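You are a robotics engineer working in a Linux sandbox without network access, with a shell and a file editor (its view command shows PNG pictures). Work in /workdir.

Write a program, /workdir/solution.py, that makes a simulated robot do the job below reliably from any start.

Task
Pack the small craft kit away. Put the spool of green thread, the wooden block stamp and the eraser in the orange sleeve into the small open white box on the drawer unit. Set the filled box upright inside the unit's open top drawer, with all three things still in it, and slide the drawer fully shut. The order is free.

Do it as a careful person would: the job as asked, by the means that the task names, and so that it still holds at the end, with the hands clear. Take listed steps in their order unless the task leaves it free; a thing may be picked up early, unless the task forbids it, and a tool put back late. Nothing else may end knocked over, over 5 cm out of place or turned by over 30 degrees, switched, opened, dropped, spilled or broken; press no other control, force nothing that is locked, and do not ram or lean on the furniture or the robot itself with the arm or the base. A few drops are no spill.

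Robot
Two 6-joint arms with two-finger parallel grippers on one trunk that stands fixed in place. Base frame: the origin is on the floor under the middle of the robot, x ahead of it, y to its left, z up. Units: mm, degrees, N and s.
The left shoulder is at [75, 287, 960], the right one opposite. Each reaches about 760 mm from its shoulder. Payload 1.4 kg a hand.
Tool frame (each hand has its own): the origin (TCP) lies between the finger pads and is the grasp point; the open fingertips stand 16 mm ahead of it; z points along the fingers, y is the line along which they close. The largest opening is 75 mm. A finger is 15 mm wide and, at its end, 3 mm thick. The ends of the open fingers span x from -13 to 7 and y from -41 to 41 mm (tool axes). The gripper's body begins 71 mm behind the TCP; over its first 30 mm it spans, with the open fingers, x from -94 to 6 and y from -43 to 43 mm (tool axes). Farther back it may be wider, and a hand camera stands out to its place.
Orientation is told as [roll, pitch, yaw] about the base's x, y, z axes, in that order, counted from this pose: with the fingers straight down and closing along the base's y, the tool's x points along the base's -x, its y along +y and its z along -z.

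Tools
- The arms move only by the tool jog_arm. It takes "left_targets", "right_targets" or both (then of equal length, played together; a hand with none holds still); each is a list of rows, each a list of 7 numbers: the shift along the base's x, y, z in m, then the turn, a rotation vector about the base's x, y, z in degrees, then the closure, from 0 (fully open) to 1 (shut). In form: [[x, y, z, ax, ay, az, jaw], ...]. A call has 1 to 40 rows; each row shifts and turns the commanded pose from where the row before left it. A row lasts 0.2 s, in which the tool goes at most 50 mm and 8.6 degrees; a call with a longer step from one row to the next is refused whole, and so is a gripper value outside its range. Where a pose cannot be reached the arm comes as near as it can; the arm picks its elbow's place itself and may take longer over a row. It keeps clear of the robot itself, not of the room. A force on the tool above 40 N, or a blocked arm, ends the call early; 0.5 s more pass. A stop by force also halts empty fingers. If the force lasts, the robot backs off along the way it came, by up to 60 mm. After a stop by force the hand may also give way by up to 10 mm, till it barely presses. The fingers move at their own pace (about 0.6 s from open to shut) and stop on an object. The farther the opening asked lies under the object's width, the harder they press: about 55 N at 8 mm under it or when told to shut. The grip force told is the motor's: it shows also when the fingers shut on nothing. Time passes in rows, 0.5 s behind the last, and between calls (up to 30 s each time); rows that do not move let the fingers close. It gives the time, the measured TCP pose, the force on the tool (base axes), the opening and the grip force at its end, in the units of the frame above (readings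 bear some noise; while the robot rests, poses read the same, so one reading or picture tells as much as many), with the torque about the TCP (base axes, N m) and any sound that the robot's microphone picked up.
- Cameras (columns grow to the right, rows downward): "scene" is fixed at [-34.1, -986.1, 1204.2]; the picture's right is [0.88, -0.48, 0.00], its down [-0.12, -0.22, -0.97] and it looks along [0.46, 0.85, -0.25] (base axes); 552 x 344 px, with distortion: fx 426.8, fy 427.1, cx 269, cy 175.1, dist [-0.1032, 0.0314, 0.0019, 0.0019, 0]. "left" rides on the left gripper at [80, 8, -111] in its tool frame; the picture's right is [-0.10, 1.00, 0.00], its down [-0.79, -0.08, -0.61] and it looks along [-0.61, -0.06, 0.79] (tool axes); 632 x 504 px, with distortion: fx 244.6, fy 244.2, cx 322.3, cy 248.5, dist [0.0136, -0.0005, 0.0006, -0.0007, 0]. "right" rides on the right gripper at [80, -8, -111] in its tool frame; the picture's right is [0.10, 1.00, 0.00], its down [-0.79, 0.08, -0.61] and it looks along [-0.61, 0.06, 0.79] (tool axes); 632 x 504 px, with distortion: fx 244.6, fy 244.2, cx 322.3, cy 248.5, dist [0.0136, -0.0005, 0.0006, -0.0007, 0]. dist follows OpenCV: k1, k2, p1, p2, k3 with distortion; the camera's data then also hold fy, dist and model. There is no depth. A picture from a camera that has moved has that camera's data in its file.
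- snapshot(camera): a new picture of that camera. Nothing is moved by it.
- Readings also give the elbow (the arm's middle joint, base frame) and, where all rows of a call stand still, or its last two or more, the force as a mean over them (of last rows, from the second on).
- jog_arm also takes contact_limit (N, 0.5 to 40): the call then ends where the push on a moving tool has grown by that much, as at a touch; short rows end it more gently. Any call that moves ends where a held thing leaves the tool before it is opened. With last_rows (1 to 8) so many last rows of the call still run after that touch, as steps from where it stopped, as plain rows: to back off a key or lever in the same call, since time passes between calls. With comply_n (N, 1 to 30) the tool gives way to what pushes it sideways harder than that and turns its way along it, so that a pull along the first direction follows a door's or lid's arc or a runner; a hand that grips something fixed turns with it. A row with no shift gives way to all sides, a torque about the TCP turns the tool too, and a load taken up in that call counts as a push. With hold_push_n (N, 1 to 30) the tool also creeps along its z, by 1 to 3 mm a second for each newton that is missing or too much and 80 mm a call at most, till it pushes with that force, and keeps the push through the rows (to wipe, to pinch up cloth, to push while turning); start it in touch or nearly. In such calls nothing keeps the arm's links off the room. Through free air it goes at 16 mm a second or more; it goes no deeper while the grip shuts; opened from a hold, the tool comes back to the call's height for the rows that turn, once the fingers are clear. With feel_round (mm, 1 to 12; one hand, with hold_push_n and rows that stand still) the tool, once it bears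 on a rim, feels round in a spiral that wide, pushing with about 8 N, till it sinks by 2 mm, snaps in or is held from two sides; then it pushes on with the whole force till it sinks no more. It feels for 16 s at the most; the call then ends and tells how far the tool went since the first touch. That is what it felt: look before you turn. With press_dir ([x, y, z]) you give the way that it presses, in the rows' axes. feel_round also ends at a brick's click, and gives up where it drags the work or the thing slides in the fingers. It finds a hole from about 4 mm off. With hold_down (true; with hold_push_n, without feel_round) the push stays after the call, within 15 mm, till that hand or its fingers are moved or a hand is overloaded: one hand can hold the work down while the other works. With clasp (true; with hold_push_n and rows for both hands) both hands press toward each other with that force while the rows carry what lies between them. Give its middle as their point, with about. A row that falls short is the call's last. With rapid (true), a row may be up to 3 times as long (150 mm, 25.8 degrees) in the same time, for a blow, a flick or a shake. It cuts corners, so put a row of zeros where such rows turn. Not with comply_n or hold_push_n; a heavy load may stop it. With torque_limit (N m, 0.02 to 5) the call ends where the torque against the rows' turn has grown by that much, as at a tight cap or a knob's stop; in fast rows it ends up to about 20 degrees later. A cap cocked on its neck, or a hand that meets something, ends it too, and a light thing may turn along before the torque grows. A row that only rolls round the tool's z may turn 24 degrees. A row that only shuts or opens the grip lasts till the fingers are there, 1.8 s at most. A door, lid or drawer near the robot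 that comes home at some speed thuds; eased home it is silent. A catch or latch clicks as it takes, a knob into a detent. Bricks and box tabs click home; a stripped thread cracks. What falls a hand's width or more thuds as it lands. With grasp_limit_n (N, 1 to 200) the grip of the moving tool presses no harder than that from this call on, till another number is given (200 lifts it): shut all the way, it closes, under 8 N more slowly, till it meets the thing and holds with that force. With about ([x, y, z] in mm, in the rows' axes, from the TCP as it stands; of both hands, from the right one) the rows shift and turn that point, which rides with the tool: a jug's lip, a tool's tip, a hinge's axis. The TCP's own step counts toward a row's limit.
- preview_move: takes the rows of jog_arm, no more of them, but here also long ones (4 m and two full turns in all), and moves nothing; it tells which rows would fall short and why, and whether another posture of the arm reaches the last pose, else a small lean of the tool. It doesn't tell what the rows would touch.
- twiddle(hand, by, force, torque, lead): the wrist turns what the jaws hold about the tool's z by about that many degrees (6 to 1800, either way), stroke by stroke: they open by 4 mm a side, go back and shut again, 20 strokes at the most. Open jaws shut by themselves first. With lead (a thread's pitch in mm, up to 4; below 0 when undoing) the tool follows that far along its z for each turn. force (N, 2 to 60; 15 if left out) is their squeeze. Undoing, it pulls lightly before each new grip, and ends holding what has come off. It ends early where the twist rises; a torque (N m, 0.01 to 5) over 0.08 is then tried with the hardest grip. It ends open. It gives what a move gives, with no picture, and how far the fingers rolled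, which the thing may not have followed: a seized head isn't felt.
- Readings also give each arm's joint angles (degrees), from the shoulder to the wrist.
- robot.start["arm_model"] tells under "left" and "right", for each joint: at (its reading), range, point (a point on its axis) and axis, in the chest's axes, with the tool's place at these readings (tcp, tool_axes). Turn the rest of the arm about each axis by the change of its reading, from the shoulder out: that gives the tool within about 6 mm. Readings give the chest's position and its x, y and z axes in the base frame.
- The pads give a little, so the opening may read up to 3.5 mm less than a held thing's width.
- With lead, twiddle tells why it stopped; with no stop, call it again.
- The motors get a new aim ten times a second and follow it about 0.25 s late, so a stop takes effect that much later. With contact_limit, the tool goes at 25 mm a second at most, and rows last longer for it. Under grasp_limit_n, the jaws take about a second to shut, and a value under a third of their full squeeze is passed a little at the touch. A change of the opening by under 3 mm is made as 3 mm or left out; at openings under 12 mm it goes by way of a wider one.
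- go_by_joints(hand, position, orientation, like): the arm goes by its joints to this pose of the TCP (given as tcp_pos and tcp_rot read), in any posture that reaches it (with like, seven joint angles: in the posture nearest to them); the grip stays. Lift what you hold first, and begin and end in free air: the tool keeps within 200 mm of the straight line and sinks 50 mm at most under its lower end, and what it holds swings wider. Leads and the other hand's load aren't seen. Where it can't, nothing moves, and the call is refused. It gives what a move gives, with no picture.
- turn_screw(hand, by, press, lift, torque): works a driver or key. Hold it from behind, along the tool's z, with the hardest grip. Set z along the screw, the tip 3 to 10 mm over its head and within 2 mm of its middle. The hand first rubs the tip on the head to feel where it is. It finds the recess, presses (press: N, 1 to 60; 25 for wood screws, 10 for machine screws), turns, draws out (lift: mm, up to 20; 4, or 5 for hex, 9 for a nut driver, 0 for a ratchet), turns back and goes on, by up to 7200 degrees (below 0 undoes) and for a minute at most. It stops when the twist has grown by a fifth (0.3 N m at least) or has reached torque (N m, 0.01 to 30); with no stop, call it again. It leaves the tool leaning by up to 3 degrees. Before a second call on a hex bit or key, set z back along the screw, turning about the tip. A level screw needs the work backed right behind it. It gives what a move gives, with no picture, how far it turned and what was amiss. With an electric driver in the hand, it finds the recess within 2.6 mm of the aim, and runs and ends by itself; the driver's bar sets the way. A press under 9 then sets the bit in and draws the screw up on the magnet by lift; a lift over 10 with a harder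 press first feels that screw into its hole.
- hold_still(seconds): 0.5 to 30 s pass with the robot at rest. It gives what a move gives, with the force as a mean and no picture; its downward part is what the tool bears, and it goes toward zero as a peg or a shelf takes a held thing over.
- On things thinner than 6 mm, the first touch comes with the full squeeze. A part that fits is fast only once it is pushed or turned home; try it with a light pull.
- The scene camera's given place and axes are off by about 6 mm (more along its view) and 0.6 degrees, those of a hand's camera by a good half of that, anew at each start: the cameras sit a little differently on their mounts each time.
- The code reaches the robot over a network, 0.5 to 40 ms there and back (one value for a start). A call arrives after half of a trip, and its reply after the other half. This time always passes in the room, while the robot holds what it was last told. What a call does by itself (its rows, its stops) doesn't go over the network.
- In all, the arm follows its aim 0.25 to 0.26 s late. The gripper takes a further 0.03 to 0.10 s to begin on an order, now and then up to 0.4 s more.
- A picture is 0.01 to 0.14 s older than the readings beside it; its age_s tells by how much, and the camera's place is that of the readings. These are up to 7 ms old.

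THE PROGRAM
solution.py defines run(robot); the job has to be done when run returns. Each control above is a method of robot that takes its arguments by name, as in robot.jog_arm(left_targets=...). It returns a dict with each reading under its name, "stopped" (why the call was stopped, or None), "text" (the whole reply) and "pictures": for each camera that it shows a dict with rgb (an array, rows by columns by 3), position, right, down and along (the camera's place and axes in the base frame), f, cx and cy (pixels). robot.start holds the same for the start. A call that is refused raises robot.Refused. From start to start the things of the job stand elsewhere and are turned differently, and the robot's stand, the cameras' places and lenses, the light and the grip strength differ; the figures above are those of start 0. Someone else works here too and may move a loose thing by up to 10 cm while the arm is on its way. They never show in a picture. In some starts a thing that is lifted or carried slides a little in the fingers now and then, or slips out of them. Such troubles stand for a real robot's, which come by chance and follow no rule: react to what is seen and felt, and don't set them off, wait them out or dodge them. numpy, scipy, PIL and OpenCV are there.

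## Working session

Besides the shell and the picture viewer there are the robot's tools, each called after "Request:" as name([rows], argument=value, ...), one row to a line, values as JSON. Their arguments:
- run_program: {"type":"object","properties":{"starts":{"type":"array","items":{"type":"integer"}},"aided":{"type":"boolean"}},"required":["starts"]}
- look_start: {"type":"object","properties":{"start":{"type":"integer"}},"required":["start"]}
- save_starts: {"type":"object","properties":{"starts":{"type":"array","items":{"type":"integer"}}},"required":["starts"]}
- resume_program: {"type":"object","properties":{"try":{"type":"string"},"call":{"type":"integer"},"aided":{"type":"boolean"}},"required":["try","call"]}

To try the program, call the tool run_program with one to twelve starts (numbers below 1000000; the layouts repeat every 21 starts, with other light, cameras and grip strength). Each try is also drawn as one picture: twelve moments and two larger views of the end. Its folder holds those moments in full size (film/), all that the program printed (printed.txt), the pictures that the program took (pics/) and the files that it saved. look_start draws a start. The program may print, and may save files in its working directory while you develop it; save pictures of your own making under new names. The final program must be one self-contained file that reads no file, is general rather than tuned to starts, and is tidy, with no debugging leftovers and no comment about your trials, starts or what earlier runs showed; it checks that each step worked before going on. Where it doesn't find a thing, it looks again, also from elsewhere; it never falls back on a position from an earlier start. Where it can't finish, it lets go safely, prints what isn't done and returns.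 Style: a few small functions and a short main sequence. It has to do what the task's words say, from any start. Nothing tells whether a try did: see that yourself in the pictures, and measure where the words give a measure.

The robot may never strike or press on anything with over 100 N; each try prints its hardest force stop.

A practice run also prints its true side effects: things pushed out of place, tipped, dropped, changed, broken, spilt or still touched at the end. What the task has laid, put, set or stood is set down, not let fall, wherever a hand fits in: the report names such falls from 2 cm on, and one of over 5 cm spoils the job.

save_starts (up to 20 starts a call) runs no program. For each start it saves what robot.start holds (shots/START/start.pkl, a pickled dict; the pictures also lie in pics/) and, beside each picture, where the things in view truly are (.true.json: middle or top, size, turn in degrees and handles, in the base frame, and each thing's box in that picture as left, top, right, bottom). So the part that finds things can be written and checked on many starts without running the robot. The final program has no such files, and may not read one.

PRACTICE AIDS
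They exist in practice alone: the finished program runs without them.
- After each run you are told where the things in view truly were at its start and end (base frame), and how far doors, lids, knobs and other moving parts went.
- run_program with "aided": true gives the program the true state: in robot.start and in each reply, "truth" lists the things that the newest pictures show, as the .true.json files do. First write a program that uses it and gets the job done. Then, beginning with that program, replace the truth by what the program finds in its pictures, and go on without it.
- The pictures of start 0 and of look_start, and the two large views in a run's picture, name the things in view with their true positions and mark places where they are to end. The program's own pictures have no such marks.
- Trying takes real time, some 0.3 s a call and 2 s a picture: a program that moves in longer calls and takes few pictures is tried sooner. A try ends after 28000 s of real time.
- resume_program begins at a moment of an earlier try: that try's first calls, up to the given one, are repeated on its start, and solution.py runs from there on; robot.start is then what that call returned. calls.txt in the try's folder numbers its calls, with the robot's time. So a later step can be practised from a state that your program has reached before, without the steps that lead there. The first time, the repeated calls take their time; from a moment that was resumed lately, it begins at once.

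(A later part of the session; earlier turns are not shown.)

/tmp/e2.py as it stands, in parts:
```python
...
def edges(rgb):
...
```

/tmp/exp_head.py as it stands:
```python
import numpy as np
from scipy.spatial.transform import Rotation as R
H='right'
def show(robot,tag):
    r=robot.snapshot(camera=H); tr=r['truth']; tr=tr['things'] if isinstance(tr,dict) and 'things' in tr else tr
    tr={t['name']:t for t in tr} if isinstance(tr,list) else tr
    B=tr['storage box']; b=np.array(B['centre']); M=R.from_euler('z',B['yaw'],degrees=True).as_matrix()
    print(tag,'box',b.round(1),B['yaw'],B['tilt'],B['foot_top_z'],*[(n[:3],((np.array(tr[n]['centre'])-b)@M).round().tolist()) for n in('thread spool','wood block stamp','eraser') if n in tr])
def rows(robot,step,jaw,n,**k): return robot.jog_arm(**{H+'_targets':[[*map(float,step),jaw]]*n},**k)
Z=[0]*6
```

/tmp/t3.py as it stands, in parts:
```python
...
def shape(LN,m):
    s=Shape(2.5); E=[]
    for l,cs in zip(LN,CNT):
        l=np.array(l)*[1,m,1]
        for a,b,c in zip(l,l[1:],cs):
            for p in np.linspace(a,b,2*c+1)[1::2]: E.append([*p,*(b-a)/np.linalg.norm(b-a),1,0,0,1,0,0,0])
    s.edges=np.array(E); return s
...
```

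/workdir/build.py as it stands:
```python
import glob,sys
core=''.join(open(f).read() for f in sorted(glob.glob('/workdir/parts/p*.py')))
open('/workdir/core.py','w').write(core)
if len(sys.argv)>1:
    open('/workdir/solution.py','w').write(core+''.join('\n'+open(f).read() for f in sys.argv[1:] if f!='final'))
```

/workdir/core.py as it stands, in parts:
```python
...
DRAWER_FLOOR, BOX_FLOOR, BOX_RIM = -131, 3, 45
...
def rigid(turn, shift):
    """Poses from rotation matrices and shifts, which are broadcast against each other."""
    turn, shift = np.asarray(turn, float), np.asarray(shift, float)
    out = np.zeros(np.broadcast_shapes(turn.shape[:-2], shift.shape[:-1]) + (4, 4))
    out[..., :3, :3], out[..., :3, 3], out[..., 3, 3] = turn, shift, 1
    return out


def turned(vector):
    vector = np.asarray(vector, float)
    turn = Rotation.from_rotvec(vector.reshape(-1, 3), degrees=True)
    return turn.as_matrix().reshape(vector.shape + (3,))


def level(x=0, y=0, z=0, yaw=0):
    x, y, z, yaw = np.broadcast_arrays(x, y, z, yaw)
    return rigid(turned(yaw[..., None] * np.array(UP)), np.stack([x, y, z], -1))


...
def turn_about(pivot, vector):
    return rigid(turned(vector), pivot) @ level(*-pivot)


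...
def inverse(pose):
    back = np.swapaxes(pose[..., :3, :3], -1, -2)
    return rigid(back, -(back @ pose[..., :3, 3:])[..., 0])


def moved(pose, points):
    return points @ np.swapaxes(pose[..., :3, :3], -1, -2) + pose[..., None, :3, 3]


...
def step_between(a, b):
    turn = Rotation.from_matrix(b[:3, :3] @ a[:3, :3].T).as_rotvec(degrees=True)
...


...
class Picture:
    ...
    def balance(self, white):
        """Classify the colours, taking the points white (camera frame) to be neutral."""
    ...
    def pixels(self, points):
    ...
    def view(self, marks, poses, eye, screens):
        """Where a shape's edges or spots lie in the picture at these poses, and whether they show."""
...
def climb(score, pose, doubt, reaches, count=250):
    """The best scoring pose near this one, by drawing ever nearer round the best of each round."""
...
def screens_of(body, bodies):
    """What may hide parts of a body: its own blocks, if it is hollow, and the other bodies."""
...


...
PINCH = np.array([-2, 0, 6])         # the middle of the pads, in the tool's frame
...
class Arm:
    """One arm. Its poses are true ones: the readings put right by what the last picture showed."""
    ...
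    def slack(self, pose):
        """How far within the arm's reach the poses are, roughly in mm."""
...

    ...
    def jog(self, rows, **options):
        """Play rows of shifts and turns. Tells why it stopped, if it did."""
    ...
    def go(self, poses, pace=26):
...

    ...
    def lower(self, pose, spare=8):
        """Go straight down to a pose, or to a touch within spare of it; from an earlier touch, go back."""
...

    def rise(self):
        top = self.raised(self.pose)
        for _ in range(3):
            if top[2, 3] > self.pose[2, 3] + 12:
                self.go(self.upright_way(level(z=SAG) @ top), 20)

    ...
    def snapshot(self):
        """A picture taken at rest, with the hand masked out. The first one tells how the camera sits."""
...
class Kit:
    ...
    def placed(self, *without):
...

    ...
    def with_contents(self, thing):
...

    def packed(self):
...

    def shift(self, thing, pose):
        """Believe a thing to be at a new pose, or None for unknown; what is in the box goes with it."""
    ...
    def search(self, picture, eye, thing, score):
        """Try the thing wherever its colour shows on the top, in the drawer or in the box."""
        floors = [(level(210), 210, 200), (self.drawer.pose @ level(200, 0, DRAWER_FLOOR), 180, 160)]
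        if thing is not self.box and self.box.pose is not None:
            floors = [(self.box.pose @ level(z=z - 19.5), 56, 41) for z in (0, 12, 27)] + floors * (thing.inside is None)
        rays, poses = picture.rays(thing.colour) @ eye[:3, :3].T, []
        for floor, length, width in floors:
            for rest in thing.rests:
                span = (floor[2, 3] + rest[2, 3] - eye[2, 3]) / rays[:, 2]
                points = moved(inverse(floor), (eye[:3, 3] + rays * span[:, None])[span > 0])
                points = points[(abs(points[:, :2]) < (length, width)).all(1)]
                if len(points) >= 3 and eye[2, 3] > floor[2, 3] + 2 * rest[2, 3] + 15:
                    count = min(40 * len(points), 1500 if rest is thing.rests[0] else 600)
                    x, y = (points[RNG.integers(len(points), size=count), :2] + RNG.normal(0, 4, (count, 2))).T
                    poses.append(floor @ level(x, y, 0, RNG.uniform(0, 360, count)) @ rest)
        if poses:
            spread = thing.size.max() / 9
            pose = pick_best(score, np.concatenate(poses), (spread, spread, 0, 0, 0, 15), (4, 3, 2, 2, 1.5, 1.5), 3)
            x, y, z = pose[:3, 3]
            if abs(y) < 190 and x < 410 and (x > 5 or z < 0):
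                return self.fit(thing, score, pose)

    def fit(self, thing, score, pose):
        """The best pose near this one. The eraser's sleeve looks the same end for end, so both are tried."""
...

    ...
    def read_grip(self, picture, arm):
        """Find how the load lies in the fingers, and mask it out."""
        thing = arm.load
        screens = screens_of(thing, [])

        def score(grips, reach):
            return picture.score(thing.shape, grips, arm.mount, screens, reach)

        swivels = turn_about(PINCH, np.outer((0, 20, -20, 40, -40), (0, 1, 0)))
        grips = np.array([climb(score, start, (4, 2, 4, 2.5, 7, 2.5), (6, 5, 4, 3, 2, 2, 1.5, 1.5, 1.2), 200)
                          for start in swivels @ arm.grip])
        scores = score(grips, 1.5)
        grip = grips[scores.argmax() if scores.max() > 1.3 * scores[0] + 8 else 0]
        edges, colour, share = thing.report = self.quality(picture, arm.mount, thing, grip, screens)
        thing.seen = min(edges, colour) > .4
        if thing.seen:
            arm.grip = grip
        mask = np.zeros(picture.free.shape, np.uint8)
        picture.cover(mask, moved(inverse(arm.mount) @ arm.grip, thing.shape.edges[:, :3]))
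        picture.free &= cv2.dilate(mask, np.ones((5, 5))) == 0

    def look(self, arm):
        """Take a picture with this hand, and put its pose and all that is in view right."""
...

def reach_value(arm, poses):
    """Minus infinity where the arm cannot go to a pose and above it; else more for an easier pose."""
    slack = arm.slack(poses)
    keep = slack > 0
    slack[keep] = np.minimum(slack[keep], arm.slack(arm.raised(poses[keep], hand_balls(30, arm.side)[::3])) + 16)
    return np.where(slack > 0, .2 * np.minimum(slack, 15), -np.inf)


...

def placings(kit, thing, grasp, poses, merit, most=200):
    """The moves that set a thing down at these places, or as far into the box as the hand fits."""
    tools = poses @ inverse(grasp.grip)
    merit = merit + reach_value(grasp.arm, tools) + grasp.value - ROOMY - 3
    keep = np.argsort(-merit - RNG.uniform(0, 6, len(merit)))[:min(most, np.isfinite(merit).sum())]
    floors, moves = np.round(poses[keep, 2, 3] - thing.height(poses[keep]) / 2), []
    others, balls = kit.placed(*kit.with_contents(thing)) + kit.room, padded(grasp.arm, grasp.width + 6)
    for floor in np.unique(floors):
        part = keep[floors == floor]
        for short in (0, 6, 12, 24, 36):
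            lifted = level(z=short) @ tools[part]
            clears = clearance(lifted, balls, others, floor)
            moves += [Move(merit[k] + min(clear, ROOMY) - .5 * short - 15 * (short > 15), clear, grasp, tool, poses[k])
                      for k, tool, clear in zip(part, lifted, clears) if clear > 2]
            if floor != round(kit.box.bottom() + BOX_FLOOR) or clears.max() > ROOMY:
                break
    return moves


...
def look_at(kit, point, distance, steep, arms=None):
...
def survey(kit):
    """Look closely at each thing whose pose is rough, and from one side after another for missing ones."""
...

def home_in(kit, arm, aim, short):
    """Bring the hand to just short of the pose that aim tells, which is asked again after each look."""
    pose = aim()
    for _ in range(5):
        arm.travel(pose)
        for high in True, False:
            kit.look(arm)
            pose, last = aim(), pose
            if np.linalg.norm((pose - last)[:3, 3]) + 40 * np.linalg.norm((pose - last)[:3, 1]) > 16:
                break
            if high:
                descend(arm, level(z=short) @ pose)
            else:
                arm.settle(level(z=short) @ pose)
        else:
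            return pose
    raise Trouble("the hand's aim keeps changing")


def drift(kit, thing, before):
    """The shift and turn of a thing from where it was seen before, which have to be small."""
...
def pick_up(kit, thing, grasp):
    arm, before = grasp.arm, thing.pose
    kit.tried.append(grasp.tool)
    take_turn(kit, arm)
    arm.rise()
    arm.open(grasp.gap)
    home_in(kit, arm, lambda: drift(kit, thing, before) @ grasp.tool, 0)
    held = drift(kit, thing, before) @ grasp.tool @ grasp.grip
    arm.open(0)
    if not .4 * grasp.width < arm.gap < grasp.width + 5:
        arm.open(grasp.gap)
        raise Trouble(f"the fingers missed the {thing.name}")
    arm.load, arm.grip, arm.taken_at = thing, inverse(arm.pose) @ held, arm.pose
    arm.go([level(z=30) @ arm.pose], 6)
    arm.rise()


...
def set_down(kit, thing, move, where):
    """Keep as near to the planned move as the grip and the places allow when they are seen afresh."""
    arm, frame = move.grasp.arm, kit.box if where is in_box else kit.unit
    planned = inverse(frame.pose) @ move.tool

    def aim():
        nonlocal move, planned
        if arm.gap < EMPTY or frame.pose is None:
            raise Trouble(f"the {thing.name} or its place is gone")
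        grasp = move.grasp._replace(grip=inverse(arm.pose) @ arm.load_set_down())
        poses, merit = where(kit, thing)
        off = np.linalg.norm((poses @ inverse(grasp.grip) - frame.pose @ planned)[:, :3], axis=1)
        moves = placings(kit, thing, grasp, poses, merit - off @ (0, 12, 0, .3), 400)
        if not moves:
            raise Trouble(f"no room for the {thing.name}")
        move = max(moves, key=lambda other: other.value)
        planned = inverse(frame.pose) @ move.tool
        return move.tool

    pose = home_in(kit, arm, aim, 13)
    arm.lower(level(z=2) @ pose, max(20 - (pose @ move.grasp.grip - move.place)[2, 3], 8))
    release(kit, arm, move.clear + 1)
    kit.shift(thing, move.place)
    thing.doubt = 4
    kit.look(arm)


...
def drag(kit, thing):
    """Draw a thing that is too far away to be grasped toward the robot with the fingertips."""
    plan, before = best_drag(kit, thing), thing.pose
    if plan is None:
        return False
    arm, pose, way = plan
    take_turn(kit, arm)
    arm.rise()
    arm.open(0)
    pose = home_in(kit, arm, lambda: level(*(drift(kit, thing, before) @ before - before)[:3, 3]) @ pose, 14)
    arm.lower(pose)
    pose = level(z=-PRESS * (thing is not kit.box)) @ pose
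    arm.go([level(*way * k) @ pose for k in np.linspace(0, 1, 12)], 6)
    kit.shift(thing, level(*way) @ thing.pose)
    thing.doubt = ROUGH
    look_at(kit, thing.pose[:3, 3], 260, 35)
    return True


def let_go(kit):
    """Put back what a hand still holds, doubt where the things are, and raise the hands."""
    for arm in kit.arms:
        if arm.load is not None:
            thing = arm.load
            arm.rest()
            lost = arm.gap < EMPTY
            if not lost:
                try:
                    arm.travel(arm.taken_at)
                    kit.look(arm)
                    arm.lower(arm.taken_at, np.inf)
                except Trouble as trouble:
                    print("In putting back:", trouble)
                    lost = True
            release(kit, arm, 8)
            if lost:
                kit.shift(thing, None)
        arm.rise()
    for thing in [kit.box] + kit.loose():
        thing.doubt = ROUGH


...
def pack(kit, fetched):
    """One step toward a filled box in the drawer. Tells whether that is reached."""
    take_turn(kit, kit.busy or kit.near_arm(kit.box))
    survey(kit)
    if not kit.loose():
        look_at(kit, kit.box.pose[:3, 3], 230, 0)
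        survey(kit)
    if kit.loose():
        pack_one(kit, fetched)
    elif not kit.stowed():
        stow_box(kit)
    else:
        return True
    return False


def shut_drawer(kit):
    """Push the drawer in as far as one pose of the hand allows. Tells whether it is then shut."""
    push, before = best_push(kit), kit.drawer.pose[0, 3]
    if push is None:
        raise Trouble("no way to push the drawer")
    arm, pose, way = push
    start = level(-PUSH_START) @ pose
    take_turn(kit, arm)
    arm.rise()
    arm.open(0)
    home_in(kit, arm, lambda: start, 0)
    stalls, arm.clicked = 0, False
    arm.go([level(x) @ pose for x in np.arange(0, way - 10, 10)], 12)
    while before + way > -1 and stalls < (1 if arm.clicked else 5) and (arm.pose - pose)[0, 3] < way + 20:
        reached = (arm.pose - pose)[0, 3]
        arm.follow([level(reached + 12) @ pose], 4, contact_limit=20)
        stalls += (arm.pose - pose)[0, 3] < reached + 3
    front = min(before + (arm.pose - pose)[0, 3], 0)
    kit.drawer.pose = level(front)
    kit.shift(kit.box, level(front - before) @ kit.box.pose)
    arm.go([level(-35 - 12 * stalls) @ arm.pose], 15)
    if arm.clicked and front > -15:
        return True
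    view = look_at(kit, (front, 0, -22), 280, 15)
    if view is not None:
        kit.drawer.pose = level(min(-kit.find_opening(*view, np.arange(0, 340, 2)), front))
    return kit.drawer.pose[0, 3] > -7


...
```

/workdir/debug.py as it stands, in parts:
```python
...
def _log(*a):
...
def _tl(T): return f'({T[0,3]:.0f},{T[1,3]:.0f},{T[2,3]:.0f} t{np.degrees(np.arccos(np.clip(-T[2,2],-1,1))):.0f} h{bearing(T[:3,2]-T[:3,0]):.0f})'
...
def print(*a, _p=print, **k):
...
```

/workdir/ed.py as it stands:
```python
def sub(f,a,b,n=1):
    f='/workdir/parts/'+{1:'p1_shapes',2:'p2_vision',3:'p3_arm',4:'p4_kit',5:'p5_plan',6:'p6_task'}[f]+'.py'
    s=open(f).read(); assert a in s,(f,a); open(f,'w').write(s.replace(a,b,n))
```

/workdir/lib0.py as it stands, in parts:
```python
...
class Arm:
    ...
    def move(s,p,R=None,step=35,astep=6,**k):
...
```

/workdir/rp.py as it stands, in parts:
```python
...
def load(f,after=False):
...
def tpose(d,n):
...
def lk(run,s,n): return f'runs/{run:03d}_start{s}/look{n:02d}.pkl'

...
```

```bash
cd /workdir && cat > /tmp/e1.py <<'E'
import sys; sys.path.insert(0,'/workdir')
from ed import sub
sub(6,"""    arm.go([level(z=30) @ arm.pose], 6)
""","")
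# support check per floor
sub(4,"""        floors = [(level(210), 210, 200), (self.drawer.pose @ level(200, 0, DRAWER_FLOOR), 180, 160)]""",
"""        floors = [(level(210), 205, 190), (self.drawer.pose @ level(200, 0, DRAWER_FLOOR), 172, 152)]""")
sub(4,"""            x, y, z = pose[:3, 3]
            if abs(y) < 190 and x < 410 and (x > 5 or z < 0):
                return self.fit(thing, score, pose)
""","""            for floor, length, width in floors:
                if (abs((inverse(floor) @ pose)[:3, 3]) < (length, width, 30)).all():
                    return self.fit(thing, score, pose)
""")
sub(4,"""        def score(grips, reach):
            return picture.score(thing.shape, grips, arm.mount, screens, reach)

        swivels = turn_about(PINCH, np.outer((0, 20, -20, 40, -40), (0, 1, 0)))
        grips = np.array([climb(score, start, (4, 2, 4, 2.5, 7, 2.5), (6, 5, 4, 3, 2, 2, 1.5, 1.5, 1.2), 200)
                          for start in swivels @ arm.grip])
        scores = score(grips, 1.5)
        grip = grips[scores.argmax() if scores.max() > 1.3 * scores[0] + 8 else 0]
""","""        from_pads = level(*-PINCH) @ arm.grip

        def score(pads, reach):
            return picture.score(thing.shape, pads @ from_pads, arm.mount, screens, reach)

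        swivels = rigid(turned(np.outer((0, 20, -20, 40, -40), (0, 1, 0))), PINCH)
        pads = np.array([climb(score, start, (4, 2, 4, 2.5, 7, 2.5), (6, 5, 4, 3, 2, 2, 1.5, 1.5, 1.2), 200)
                         for start in swivels])
        scores = score(pads, 1.5)
        grip = pads[scores.argmax() if scores.max() > 1.3 * scores[0] + 8 else 0] @ from_pads
""")
sub(4,"""        screens = screens_of(thing, [])

        from_pads""","""        screens = screens_of(thing, [])
        from_pads""")
sub(3,"""    def rise(self):""","""    def touch_down(self, pose, spare):
        \"\"\"Lower a load, then take back what was asked for in vain, lest the hand spring as it lets go.\"\"\"
        start = self.reading
        self.lower(pose, spare)
        strain = sum(self.trail) - step_between(start, self.reading)
        if strain[2] < -15:
            self.jog(np.tile(-strain / 4, (3, 1)))

    def rise(self):""")
sub(6,"arm.lower(level(z=2) @ pose, max(20","arm.touch_down(level(z=2) @ pose, max(20")
sub(6,"arm.lower(arm.taken_at, np.inf)","arm.touch_down(arm.taken_at, np.inf)")
sub(6,'''def home_in(kit, arm, aim, short):
    """Bring the hand to just short of the pose that aim tells, which is asked again after each look."""
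    pose = aim()
''','''def home_in(kit, arm, pose, aim, short):
    """Bring the hand to just short of a pose, which aim tells anew after each look."""
''')
sub(6,"home_in(kit, arm, lambda: drift(","home_in(kit, arm, grasp.tool, lambda: drift(")
sub(6,"home_in(kit, arm, aim, 13)","home_in(kit, arm, move.tool, aim, 13)")
sub(6,"home_in(kit, arm, lambda: level(*(drift","home_in(kit, arm, pose, lambda: level(*(drift")
sub(6,"home_in(kit, arm, lambda: start, 0)","home_in(kit, arm, start, lambda: start, 0)")
sub(6,"(0, 12, 0, .3), 400)","(0, 12, 0, .3), 400, 5)")
sub(5,"def reach_value(arm, poses):","def reach_value(arm, poses, stretch=0):")
sub(5,"    slack = arm.slack(poses)\n","    slack = arm.slack(poses) + stretch\n")
sub(5,"[::3])) + 16)","[::3])) + 16 + stretch)")
sub(5,"merit, most=200):","merit, most=200, stretch=0):")
sub(5,"merit + reach_value(grasp.arm, tools) +","merit + reach_value(grasp.arm, tools, stretch) +")
sub(6,"""        look_at(kit, kit.box.pose[:3, 3], 230, 0)
        survey(kit)
""","""        look_at(kit, kit.box.pose[:3, 3], 230, 0)
        for item in kit.packed():
            if not item.seen:
                kit.shift(item, None)
        survey(kit)
""")
E
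python /tmp/e1.py && python build.py debug.py && cat > /tmp/grip.py <<'E'
import sys; sys.path.insert(0,'/workdir')
from rp import *
from multiprocessing import Pool
def f(p):
    k,arm,d=load(p)
    if arm.load is None: return None
    th=arm.load; old=d['after']['bodies'][th.name]; g0=arm.grip; pic=arm.snapshot(); pic.balance(np.zeros((0,3))); k.read_grip(pic,arm)
    g1=d['after']['arms'][arm.name]['grip']; T=tpose(d,th.name); tool=old@inverse(g1)
    if T is None: return None
    return th.name,p,[(tool@g-T)[:3,3] for g in (g0,g1,arm.grip)]
if __name__=='__main__':
    r=[x for x in Pool(2).map(f,sorted(glob.glob('runs/019_*/look*.pkl'))) if x is not None]
    for n in ('box','stamp','eraser','spool'):
        e=np.array([x[2] for x in r if x[0]==n]); print(n,len(e),'z rms prior/old/new',np.sqrt((e[:,:,2]**2).mean(0)).round(1),'max',abs(e[:,:,2]).max(0).round(1),'xy',np.sqrt((e[:,:,:2]**2).sum(2).mean(0)).round(1))
    for n,p,e in r:
        if abs(e[2][2])>7: print(p,n,np.round(e))
E
OMP_NUM_THREADS=1 OPENBLAS_NUM_THREADS=1 python /tmp/grip.py | tr -s ' \n' ' ' | sed 's/runs/\nruns/g; s/\(stamp\|eraser\|spool\) \([0-9]\)/\n\1 \2/g'
```

```text
box 54 z rms prior/old/new [4.1 4.8 4.9] max [15.1 14.9 16.4] xy [4.1 4.5 4.4] 
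stamp 32 z rms prior/old/new [1.6 2. 2.8] max [ 4.8 7.1 10.4] xy [4.2 5.3 5.5] 
eraser 36 z rms prior/old/new [1.2 1.6 1.9] max [2.8 4.5 5.1] xy [3.6 4. 3.6] 
spool 32 z rms prior/old/new [1.2 1.2 1.3] max [2.6 2.5 2.5] xy [4.4 5. 4.8] 
runs/019_start147/look08.pkl box [[ 2. 4. -0.] [-1. 5. -9.] [-1. 5. -9.]] 
runs/019_start147/look09.pkl box [[-3. 4. -9.] [-3. 4. -8.] [-3. 3. -8.]] 
runs/019_start147/look19.pkl stamp [[ 5. -0. -1.] [ 9. -3. 7.] [ 8. -3. 8.]] 
runs/019_start148/look05.pkl box [[ 5. 1. -2.] [ 6. 1. -2.] [ 5. 1. 7.]] 
runs/019_start151/look10.pkl stamp [[ 4. 2. 0.] [ 4. 2. 0.] [ 5. 4. 10.]] 
runs/019_start154/look39.pkl box [[ 5. -2. 12.] [ 5. -2. 15.] [ 5. -2. 15.]] 
runs/019_start154/look49.pkl box [[ 2. 5. 5.] [ 2. 9. 15.] [ 1. 9. 14.]] 
runs/019_start154/look50.pkl box [[ 1. 6. 15.] [ 2. 6. 15.] [ 1. 5. 16.]] 
runs/019_start156/look05.pkl box [[ 3. 1. 2.] [ 4. 1. 12.] [ 3. 1. 12.]] 
```

```bash
cd /workdir && cat > /tmp/e1.py <<'E'
import sys; sys.path.insert(0,'/workdir')
from ed import sub
sub(4,"""        swivels = rigid(turned(np.outer((0, 20, -20, 40, -40), (0, 1, 0))), PINCH)
        pads = np.array([climb(score, start, (4, 2, 4, 2.5, 7, 2.5), (6, 5, 4, 3, 2, 2, 1.5, 1.5, 1.2), 200)
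                         for start in swivels])
        scores = score(pads, 1.5)
        grip = pads[scores.argmax() if scores.max() > 1.3 * scores[0] + 8 else 0] @ from_pads
""","""        swivels = rigid(turned(np.outer((0, 20, -20, 40, -40), (0, 1, 0))), PINCH)
        held = climb(score, swivels[0], (1.3, 1.3, 1.3, 1.5, 1, 1.5), (4, 3, 2, 2, 1.5, 1.2), 200)
        slid = [climb(score, start, (4, 2, 4, 2.5, 7, 2.5), (6, 5, 4, 3, 2, 2, 1.5, 1.5, 1.2), 200) for start in swivels]
        scores = score(np.array([held] + slid), 1.5)
        grip = (slid[scores[1:].argmax()] if scores.max() > 1.3 * scores[0] + 8 else held) @ from_pads
""")
E
python /tmp/e1.py && python build.py debug.py
OMP_NUM_THREADS=1 OPENBLAS_NUM_THREADS=1 python /tmp/grip.py | tr -s ' \n' ' ' | sed 's/runs/\nruns/g; s/\(stamp\|eraser\|spool\) \([0-9]\)/\n\1 \2/g'; sed -i 's/019_/01[45]_/' /tmp/grip.py; OMP_NUM_THREADS=1 OPENBLAS_NUM_THREADS=1 python /tmp/grip.py | tr -s ' \n' ' ' | sed 's/runs/\nruns/g; s/\(stamp\|eraser\|spool\) \([0-9]\)/\n\1 \2/g'
```

```text
box 54 z rms prior/old/new [4.1 4.8 4.5] max [15.1 14.9 16. ] xy [4.1 4.5 4. ] 
stamp 32 z rms prior/old/new [1.6 2. 3. ] max [ 4.8 7.1 10.6] xy [4.2 5.3 4.6] 
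eraser 36 z rms prior/old/new [1.2 1.6 1.2] max [2.8 4.5 2.8] xy [3.6 4. 3.5] 
spool 32 z rms prior/old/new [1.2 1.2 1.2] max [2.6 2.5 2.5] xy [4.4 5. 4.3] 
runs/019_start147/look08.pkl box [[ 2. 4. -0.] [-1. 5. -9.] [-1. 4. -9.]] 
runs/019_start147/look09.pkl box [[-3. 4. -9.] [-3. 4. -8.] [-3. 4. -8.]] 
runs/019_start147/look19.pkl stamp [[ 5. -0. -1.] [ 9. -3. 7.] [ 8. -3. 7.]] 
runs/019_start151/look10.pkl stamp [[ 4. 2. 0.] [ 4. 2. 0.] [ 4. 3. 11.]] 
runs/019_start154/look38.pkl box [[ 6. -1. 7.] [ 7. -2. 5.] [ 3. -0. 16.]] 
runs/019_start154/look39.pkl box [[ 5. -2. 12.] [ 5. -2. 15.] [ 5. -2. 15.]] 
runs/019_start154/look50.pkl box [[ 1. 6. 15.] [ 2. 6. 15.] [ 2. 6. 15.]] box 73 z rms prior/old/new [2.4 1.8 1.7] max [8.9 5.3 4.8] xy [4.1 3.9 4. ] 
stamp 46 z rms prior/old/new [1.8 2.1 1.7] max [7.7 7.6 4.8] xy [5.1 6.1 5.9] 
eraser 54 z rms prior/old/new [3.3 3. 2.2] max [14.3 11.7 11.6] xy [4.1 4.5 4.1] 
spool 40 z rms prior/old/new [1.5 1.4 1.4] max [5.1 5. 5.4] xy [4.3 4.7 4.3] 
runs/014_start106/look10.pkl eraser [[-2. 5. 12.] [-2. 5. 12.] [-2. 5. 12.]] 
```

```bash
cd /workdir && cat > /tmp/t.py <<'E'
import sys; sys.path.insert(0,'/workdir')
from rp import *
ims=[]
for s,n in((147,19),(151,10),(147,8),(154,38)):
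    k,arm,d=load(lk(19,s,n)); th=arm.load; g0=arm.grip; pic=arm.snapshot(); pic.balance(np.zeros((0,3))); free=pic.free.copy(); k.read_grip(pic,arm); pic.free=free
    row=[]
    x,y=pic.pixels(moved(inverse(arm.mount)@g0,th.shape.edges[:,:3])); cx,cy=int(np.clip(x.mean(),170,460)),int(np.clip(y.mean(),110,390)); w,h=(165,105) if th is k.box else (82,52)
    for g in (None,g0,arm.grip):
        im=cv2.resize(pic.data['rgb'][cy-h:cy+h,cx-w:cx+w,::-1],(440,280),interpolation=cv2.INTER_CUBIC)
        if g is not None:
            P,_,_,seen,_=pic.view(th.shape.edges,g[None],arm.mount,screens_of(th,[]))
            for a,b in zip(*pic.pixels(P[seen])): cv2.circle(im,(int((a-cx+w+.5)*220/w),int((b-cy+h+.5)*140/h)),1,(0,0,255),-1)
            print(s,n,pic.score(th.shape,g[None],arm.mount,screens_of(th,[]),1.5).round(),end=' ')
        row.append(im[::-1,::-1])
    print(step_between(g0,arm.grip).round()); ims.append(np.hstack(row))
cv2.imwrite('viz/a.png',np.vstack(ims))
E
python /tmp/t.py
```

```text
147 19 [-6.] 147 19 [11.] [-8. -1. -6.  1. 26. -2.]
151 10 [-6.] 151 10 [10.] [-8.  1. -6.  1. 18.  1.]
147 8 [9.] 147 8 [30.] [ 9. -2.  2. -0.  9.  1.]
154 38 [-6.] 154 38 [19.] [ 3. -1.  3.  1. -2. -0.]
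```

View /workdir/viz/a.png

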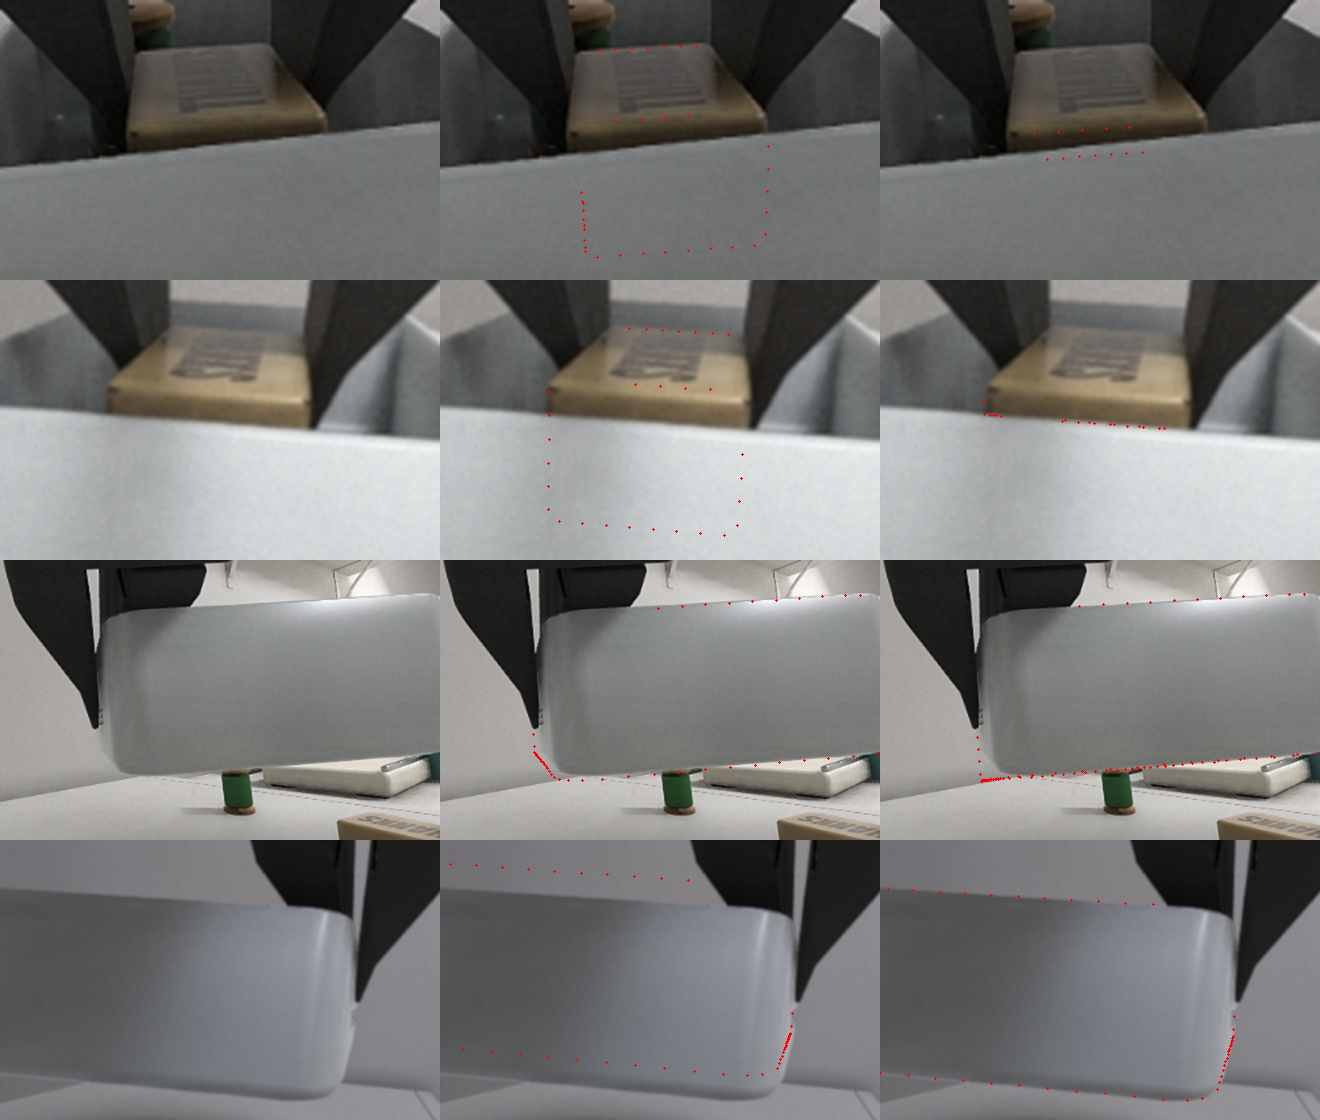

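```bash
cd /workdir && cat > /tmp/e1.py <<'E'
import sys; sys.path.insert(0,'/workdir')
from ed import sub
sub(4,"""        screens = screens_of(thing, [])
        from_pads""","""        screens = screens_of(thing, []) + [(body.shape.blocks, inverse(arm.pose) @ body.pose)
                                           for body in self.placed(*self.with_contents(thing))]
        from_pads""")
sub(4,"""        thing.seen = min(edges, colour) > .4
""","""        thing.seen = min(edges, colour) > .4 and share > .2
""")
E
python /tmp/e1.py && python build.py debug.py; sed -i 's/01\[45\]_/01[59]_/' /tmp/grip.py; OMP_NUM_THREADS=1 OPENBLAS_NUM_THREADS=1 python /tmp/grip.py | tr -s ' \n' ' ' | sed 's/runs/\nruns/g; s/\(stamp\|eraser\|spool\) \([0-9]\)/\n\1 \2/g'
```

```text
box 96 z rms prior/old/new [3.5 3.8 3.7] max [15.1 14.9 16.6] xy [4.2 4.3 4.2] 
stamp 56 z rms prior/old/new [1.9 2. 1.5] max [7.7 7.1 4.3] xy [4.7 5.8 4.7] 
eraser 67 z rms prior/old/new [1.6 1.7 1.4] max [8.6 4.5 4.2] xy [3.8 4.2 3.7] 
spool 56 z rms prior/old/new [1.4 1.4 1.4] max [5.1 5. 5.4] xy [4.3 4.7 4.5] 
runs/019_start147/look08.pkl box [[ 2. 4. -0.] [-1. 5. -9.] [-1. 5. -9.]] 
runs/019_start147/look09.pkl box [[-3. 4. -9.] [-3. 4. -8.] [-3. 3. -8.]] 
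runs/019_start154/look38.pkl box [[ 6. -1. 7.] [ 7. -2. 5.] [ 2. -2. 17.]] 
runs/019_start154/look39.pkl box [[ 5. -2. 12.] [ 5. -2. 15.] [ 7. -2. 9.]] 
runs/019_start154/look49.pkl box [[ 2. 5. 5.] [ 2. 9. 15.] [ 1. 9. 15.]] 
runs/019_start154/look50.pkl box [[ 1. 6. 15.] [ 2. 6. 15.] [ 2. 5. 15.]] 
```

```bash
cd /workdir && cat /tmp/exp_head.py - > solution.py <<'E'
def run(robot):
    r=rows(robot,[-.0008,-.0003,.008,0,0,0],1,9); print(repr(r['stopped'])); print(r['text'][:900])
    r=rows(robot,Z,1,3); print(repr(r['stopped']), r['right_finger_gap'], r['right_tcp_pos'])
E
```

```text
(no output)
```

Request:
resume_program(try="019_start163", call=236)

```text
start 163: the program ran to its end; ended at 328 s after 2 calls; force stops 0; side effects: none; picture: runs/023_start163/film.png
truly, at the start (base frame, mm): thread spool middle [733.0, -36.0, 801.0], turned -72.0 degrees; storage box middle [588.0, 46.0, 802.0], turned -91.0 degrees; wood block stamp middle [626.0, -112.0, 793.0], turned -71.0 degrees; eraser middle [684.0, 82.0, 786.0], turned -100.0 degrees; top craft drawer unit drawer inside top [491.0, 20.0, 649.0], turned -90.0 degrees; top craft drawer unit drawer middle [408.0, 20.0, 680.0], slid to 240.0 (shut 0.0, open 335.0); punch plunger middle [409.0, -330.0, 800.0], slid to -0.0 (shut 0.0, open 16.0); punch lever middle [441.0, -330.0, 808.0], turned to -9.0 degrees (shut -9.0, open 2.0); orange card strip middle [425.0, -540.0, 760.0], its own corners [[357.0, -569.0, 760.0], [497.0, -556.0, 760.0], [493.0, -512.0, 760.0], [353.0, -524.0, 760.0]], 100% lying open; circle punch middle [441.0, -330.0, 784.0], turned -90.0 degrees; press crank middle [599.0, -485.0, 863.0], turned to 0.0 degrees (shut 0.0, open 360.0); brown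 kraft card middle [435.0, -665.0, 760.0], its own corners [[358.0, -714.0, 760.0], [506.0, -721.0, 760.0], [512.0, -617.0, 760.0], [364.0, -609.0, 760.0]], 100% lying open
truly, at the end (base frame, mm): thread spool middle [681.0, -21.0, 805.0], turned 71.0 degrees; storage box middle [673.0, -68.0, 802.0], turned -92.0 degrees; wood block stamp middle [688.0, -81.0, 797.0], turned -6.0 degrees; eraser middle [688.0, -76.0, 817.0], turned 174.0 degrees; top craft drawer unit drawer inside top [491.0, 20.0, 649.0], turned -90.0 degrees; top craft drawer unit drawer middle [408.0, 20.0, 680.0], slid to 240.0 (shut 0.0, open 335.0); punch lever middle [441.0, -330.0, 808.0], turned to -9.0 degrees (shut -9.0, open 2.0); circle punch middle [441.0, -330.0, 784.0], turned -90.0 degrees; punch plunger middle [409.0, -330.0, 800.0], slid to -0.0 (shut 0.0, open 16.0); second craft drawer unit drawer middle [648.0, 20.0, 557.0], slid to 0.0 (shut 0.0, open 335.0); press roller middle [725.0, -485.0, 831.0], turned to 0.0 degrees (shut 0.0, open 360.0); press crank middle [599.0, -485.0, 863.0], turned to 0.0 degrees (shut 0.0, open 360.0); embossing press middle [725.0, -485.0, 819.0], turned -90.0 degrees; stapler arm middle [900.0, -422.0, 801.0], turned to -0.0 degrees (shut 0.0, open 9.0); stapler middle [900.0, -420.0, 776.0], turned -86.0 degrees
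truly, parts that move: top craft drawer unit drawer slides from 0 (shut) to 335 (open) mm: 240 at the start, 240 to 240 on the way, 240 at the end; punch plunger slides from 0 (shut) to 16 (open) mm: -0 at the start, -0 to -0 on the way, -0 at the end; punch lever turns from -9 (shut) to 2 (open) degrees: -9 at the start, -9 to -9 on the way, -9 at the end; press crank turns from 0 (shut) to 360 (open) degrees: 0 at the start, 0 to 0 on the way, 0 at the end; second craft drawer unit drawer slides from 0 (shut) to 335 (open) mm: 0 at the start, 0 to 0 on the way, 0 at the end; press roller turns from 0 (shut) to 360 (open) degrees: 0 at the start, 0 to 0 on the way, 0 at the end; stapler arm turns from 0 (shut) to 9 (open) degrees: -0 at the start, -0 to -0 on the way, -0 at the end; third craft drawer unit drawer slides from 0 (shut) to 335 (open) mm: 0 at the start, 0 to 0 on the way, 0 at the end
'stopped in row 5 (right hand): the held thing left the tool; the commanded pose is now the measured one'
time_s: 327.3
left_tcp_pos: [289.8, 276.8, 1021.1]
left_tcp_rot: [0.9, -0.4, 0.9]
left_contact_force: [0.3, 0.3, -0.1]
left_ft_torque: [-0.05, 0.03, -0.01]
left_finger_gap: 74.8
left_finger_force: 0.2
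left_joint angles: [5.3, 0.9, 0.0, 94.3, 84.5, 91.0, 6.1]
left_elbow: [84.0, 297.9, 1224.0]
right_tcp_pos: [679.2, -127.3, 869.8]
right_tcp_rot: [1.5, -43.8, -3.0]
right_contact_force: [-0.4, 0.3, -0.5]
right_ft_torque: [-0.03, -0.03, 0.01]
right_finger_gap: 0.0
right_finger_force: 34.8
right_joint angles: [17.9, 66.1, 0.0, 35.8, 35.9, 102.8, 15.3]
right_elbow: [309.0, -220.0, 1067.0]
right joints allow a turn about the tool's z of: [100.0, -130.0]
chest position: [-0.2, 0.2, 960.0]
chest axes: [[1.0, 0.0, 0.0], [0.0, 1.0, 0.0], [0.0, 0.0, 1.0]]
stopped in row 5 (right hand): the held thing left the tool; the commanded pose is now the measured one
None 0.0 [679.1, -127.1, 869.9]
```

```bash
cd /workdir && cat > inject.py <<'E'

# ---- dev: let the load fall now and then
_R2 = np.random.default_rng(int(_time.time()))
_F = dict(left=0, at=None, count=0)
_pick_up = pick_up
def pick_up(kit, thing, grasp):
    _F['at'] = _R2.uniform(15, 330) if _F['count'] < 2 and _R2.random() < .4 else None
    _F['way'] = 0
    return _pick_up(kit, thing, grasp)
_jog = Arm.jog
def _jog2(arm, rows, **options):
    if arm.load is not None and _F['at'] is not None and len(rows):
        way = _F['way'] + np.cumsum(np.linalg.norm(np.array(rows)[:, :3], axis=1)); _F['way'] = way[-1]
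        if way[-1] > _F['at']:
            k = int(np.argmax(way > _F['at'])) + 1; _F['at'] = None; _F['count'] += 1
            _jog(arm, rows[:k], **options)
            _log('PRINT INJECT', arm.load.name, _tl(arm.pose))
            jaw = arm.jaw; arm.jaw = float(max(1 - (arm.gap + 12) / 75, 0)); _jog(arm, np.zeros((3, 6))); arm.jaw = jaw; _jog(arm, np.zeros((3, 6)))
            return 'the held thing left the tool'
    return _jog(arm, rows, **options)
Arm.jog = _jog2
E
python build.py debug.py inject.py
```

```text
(no output)
```

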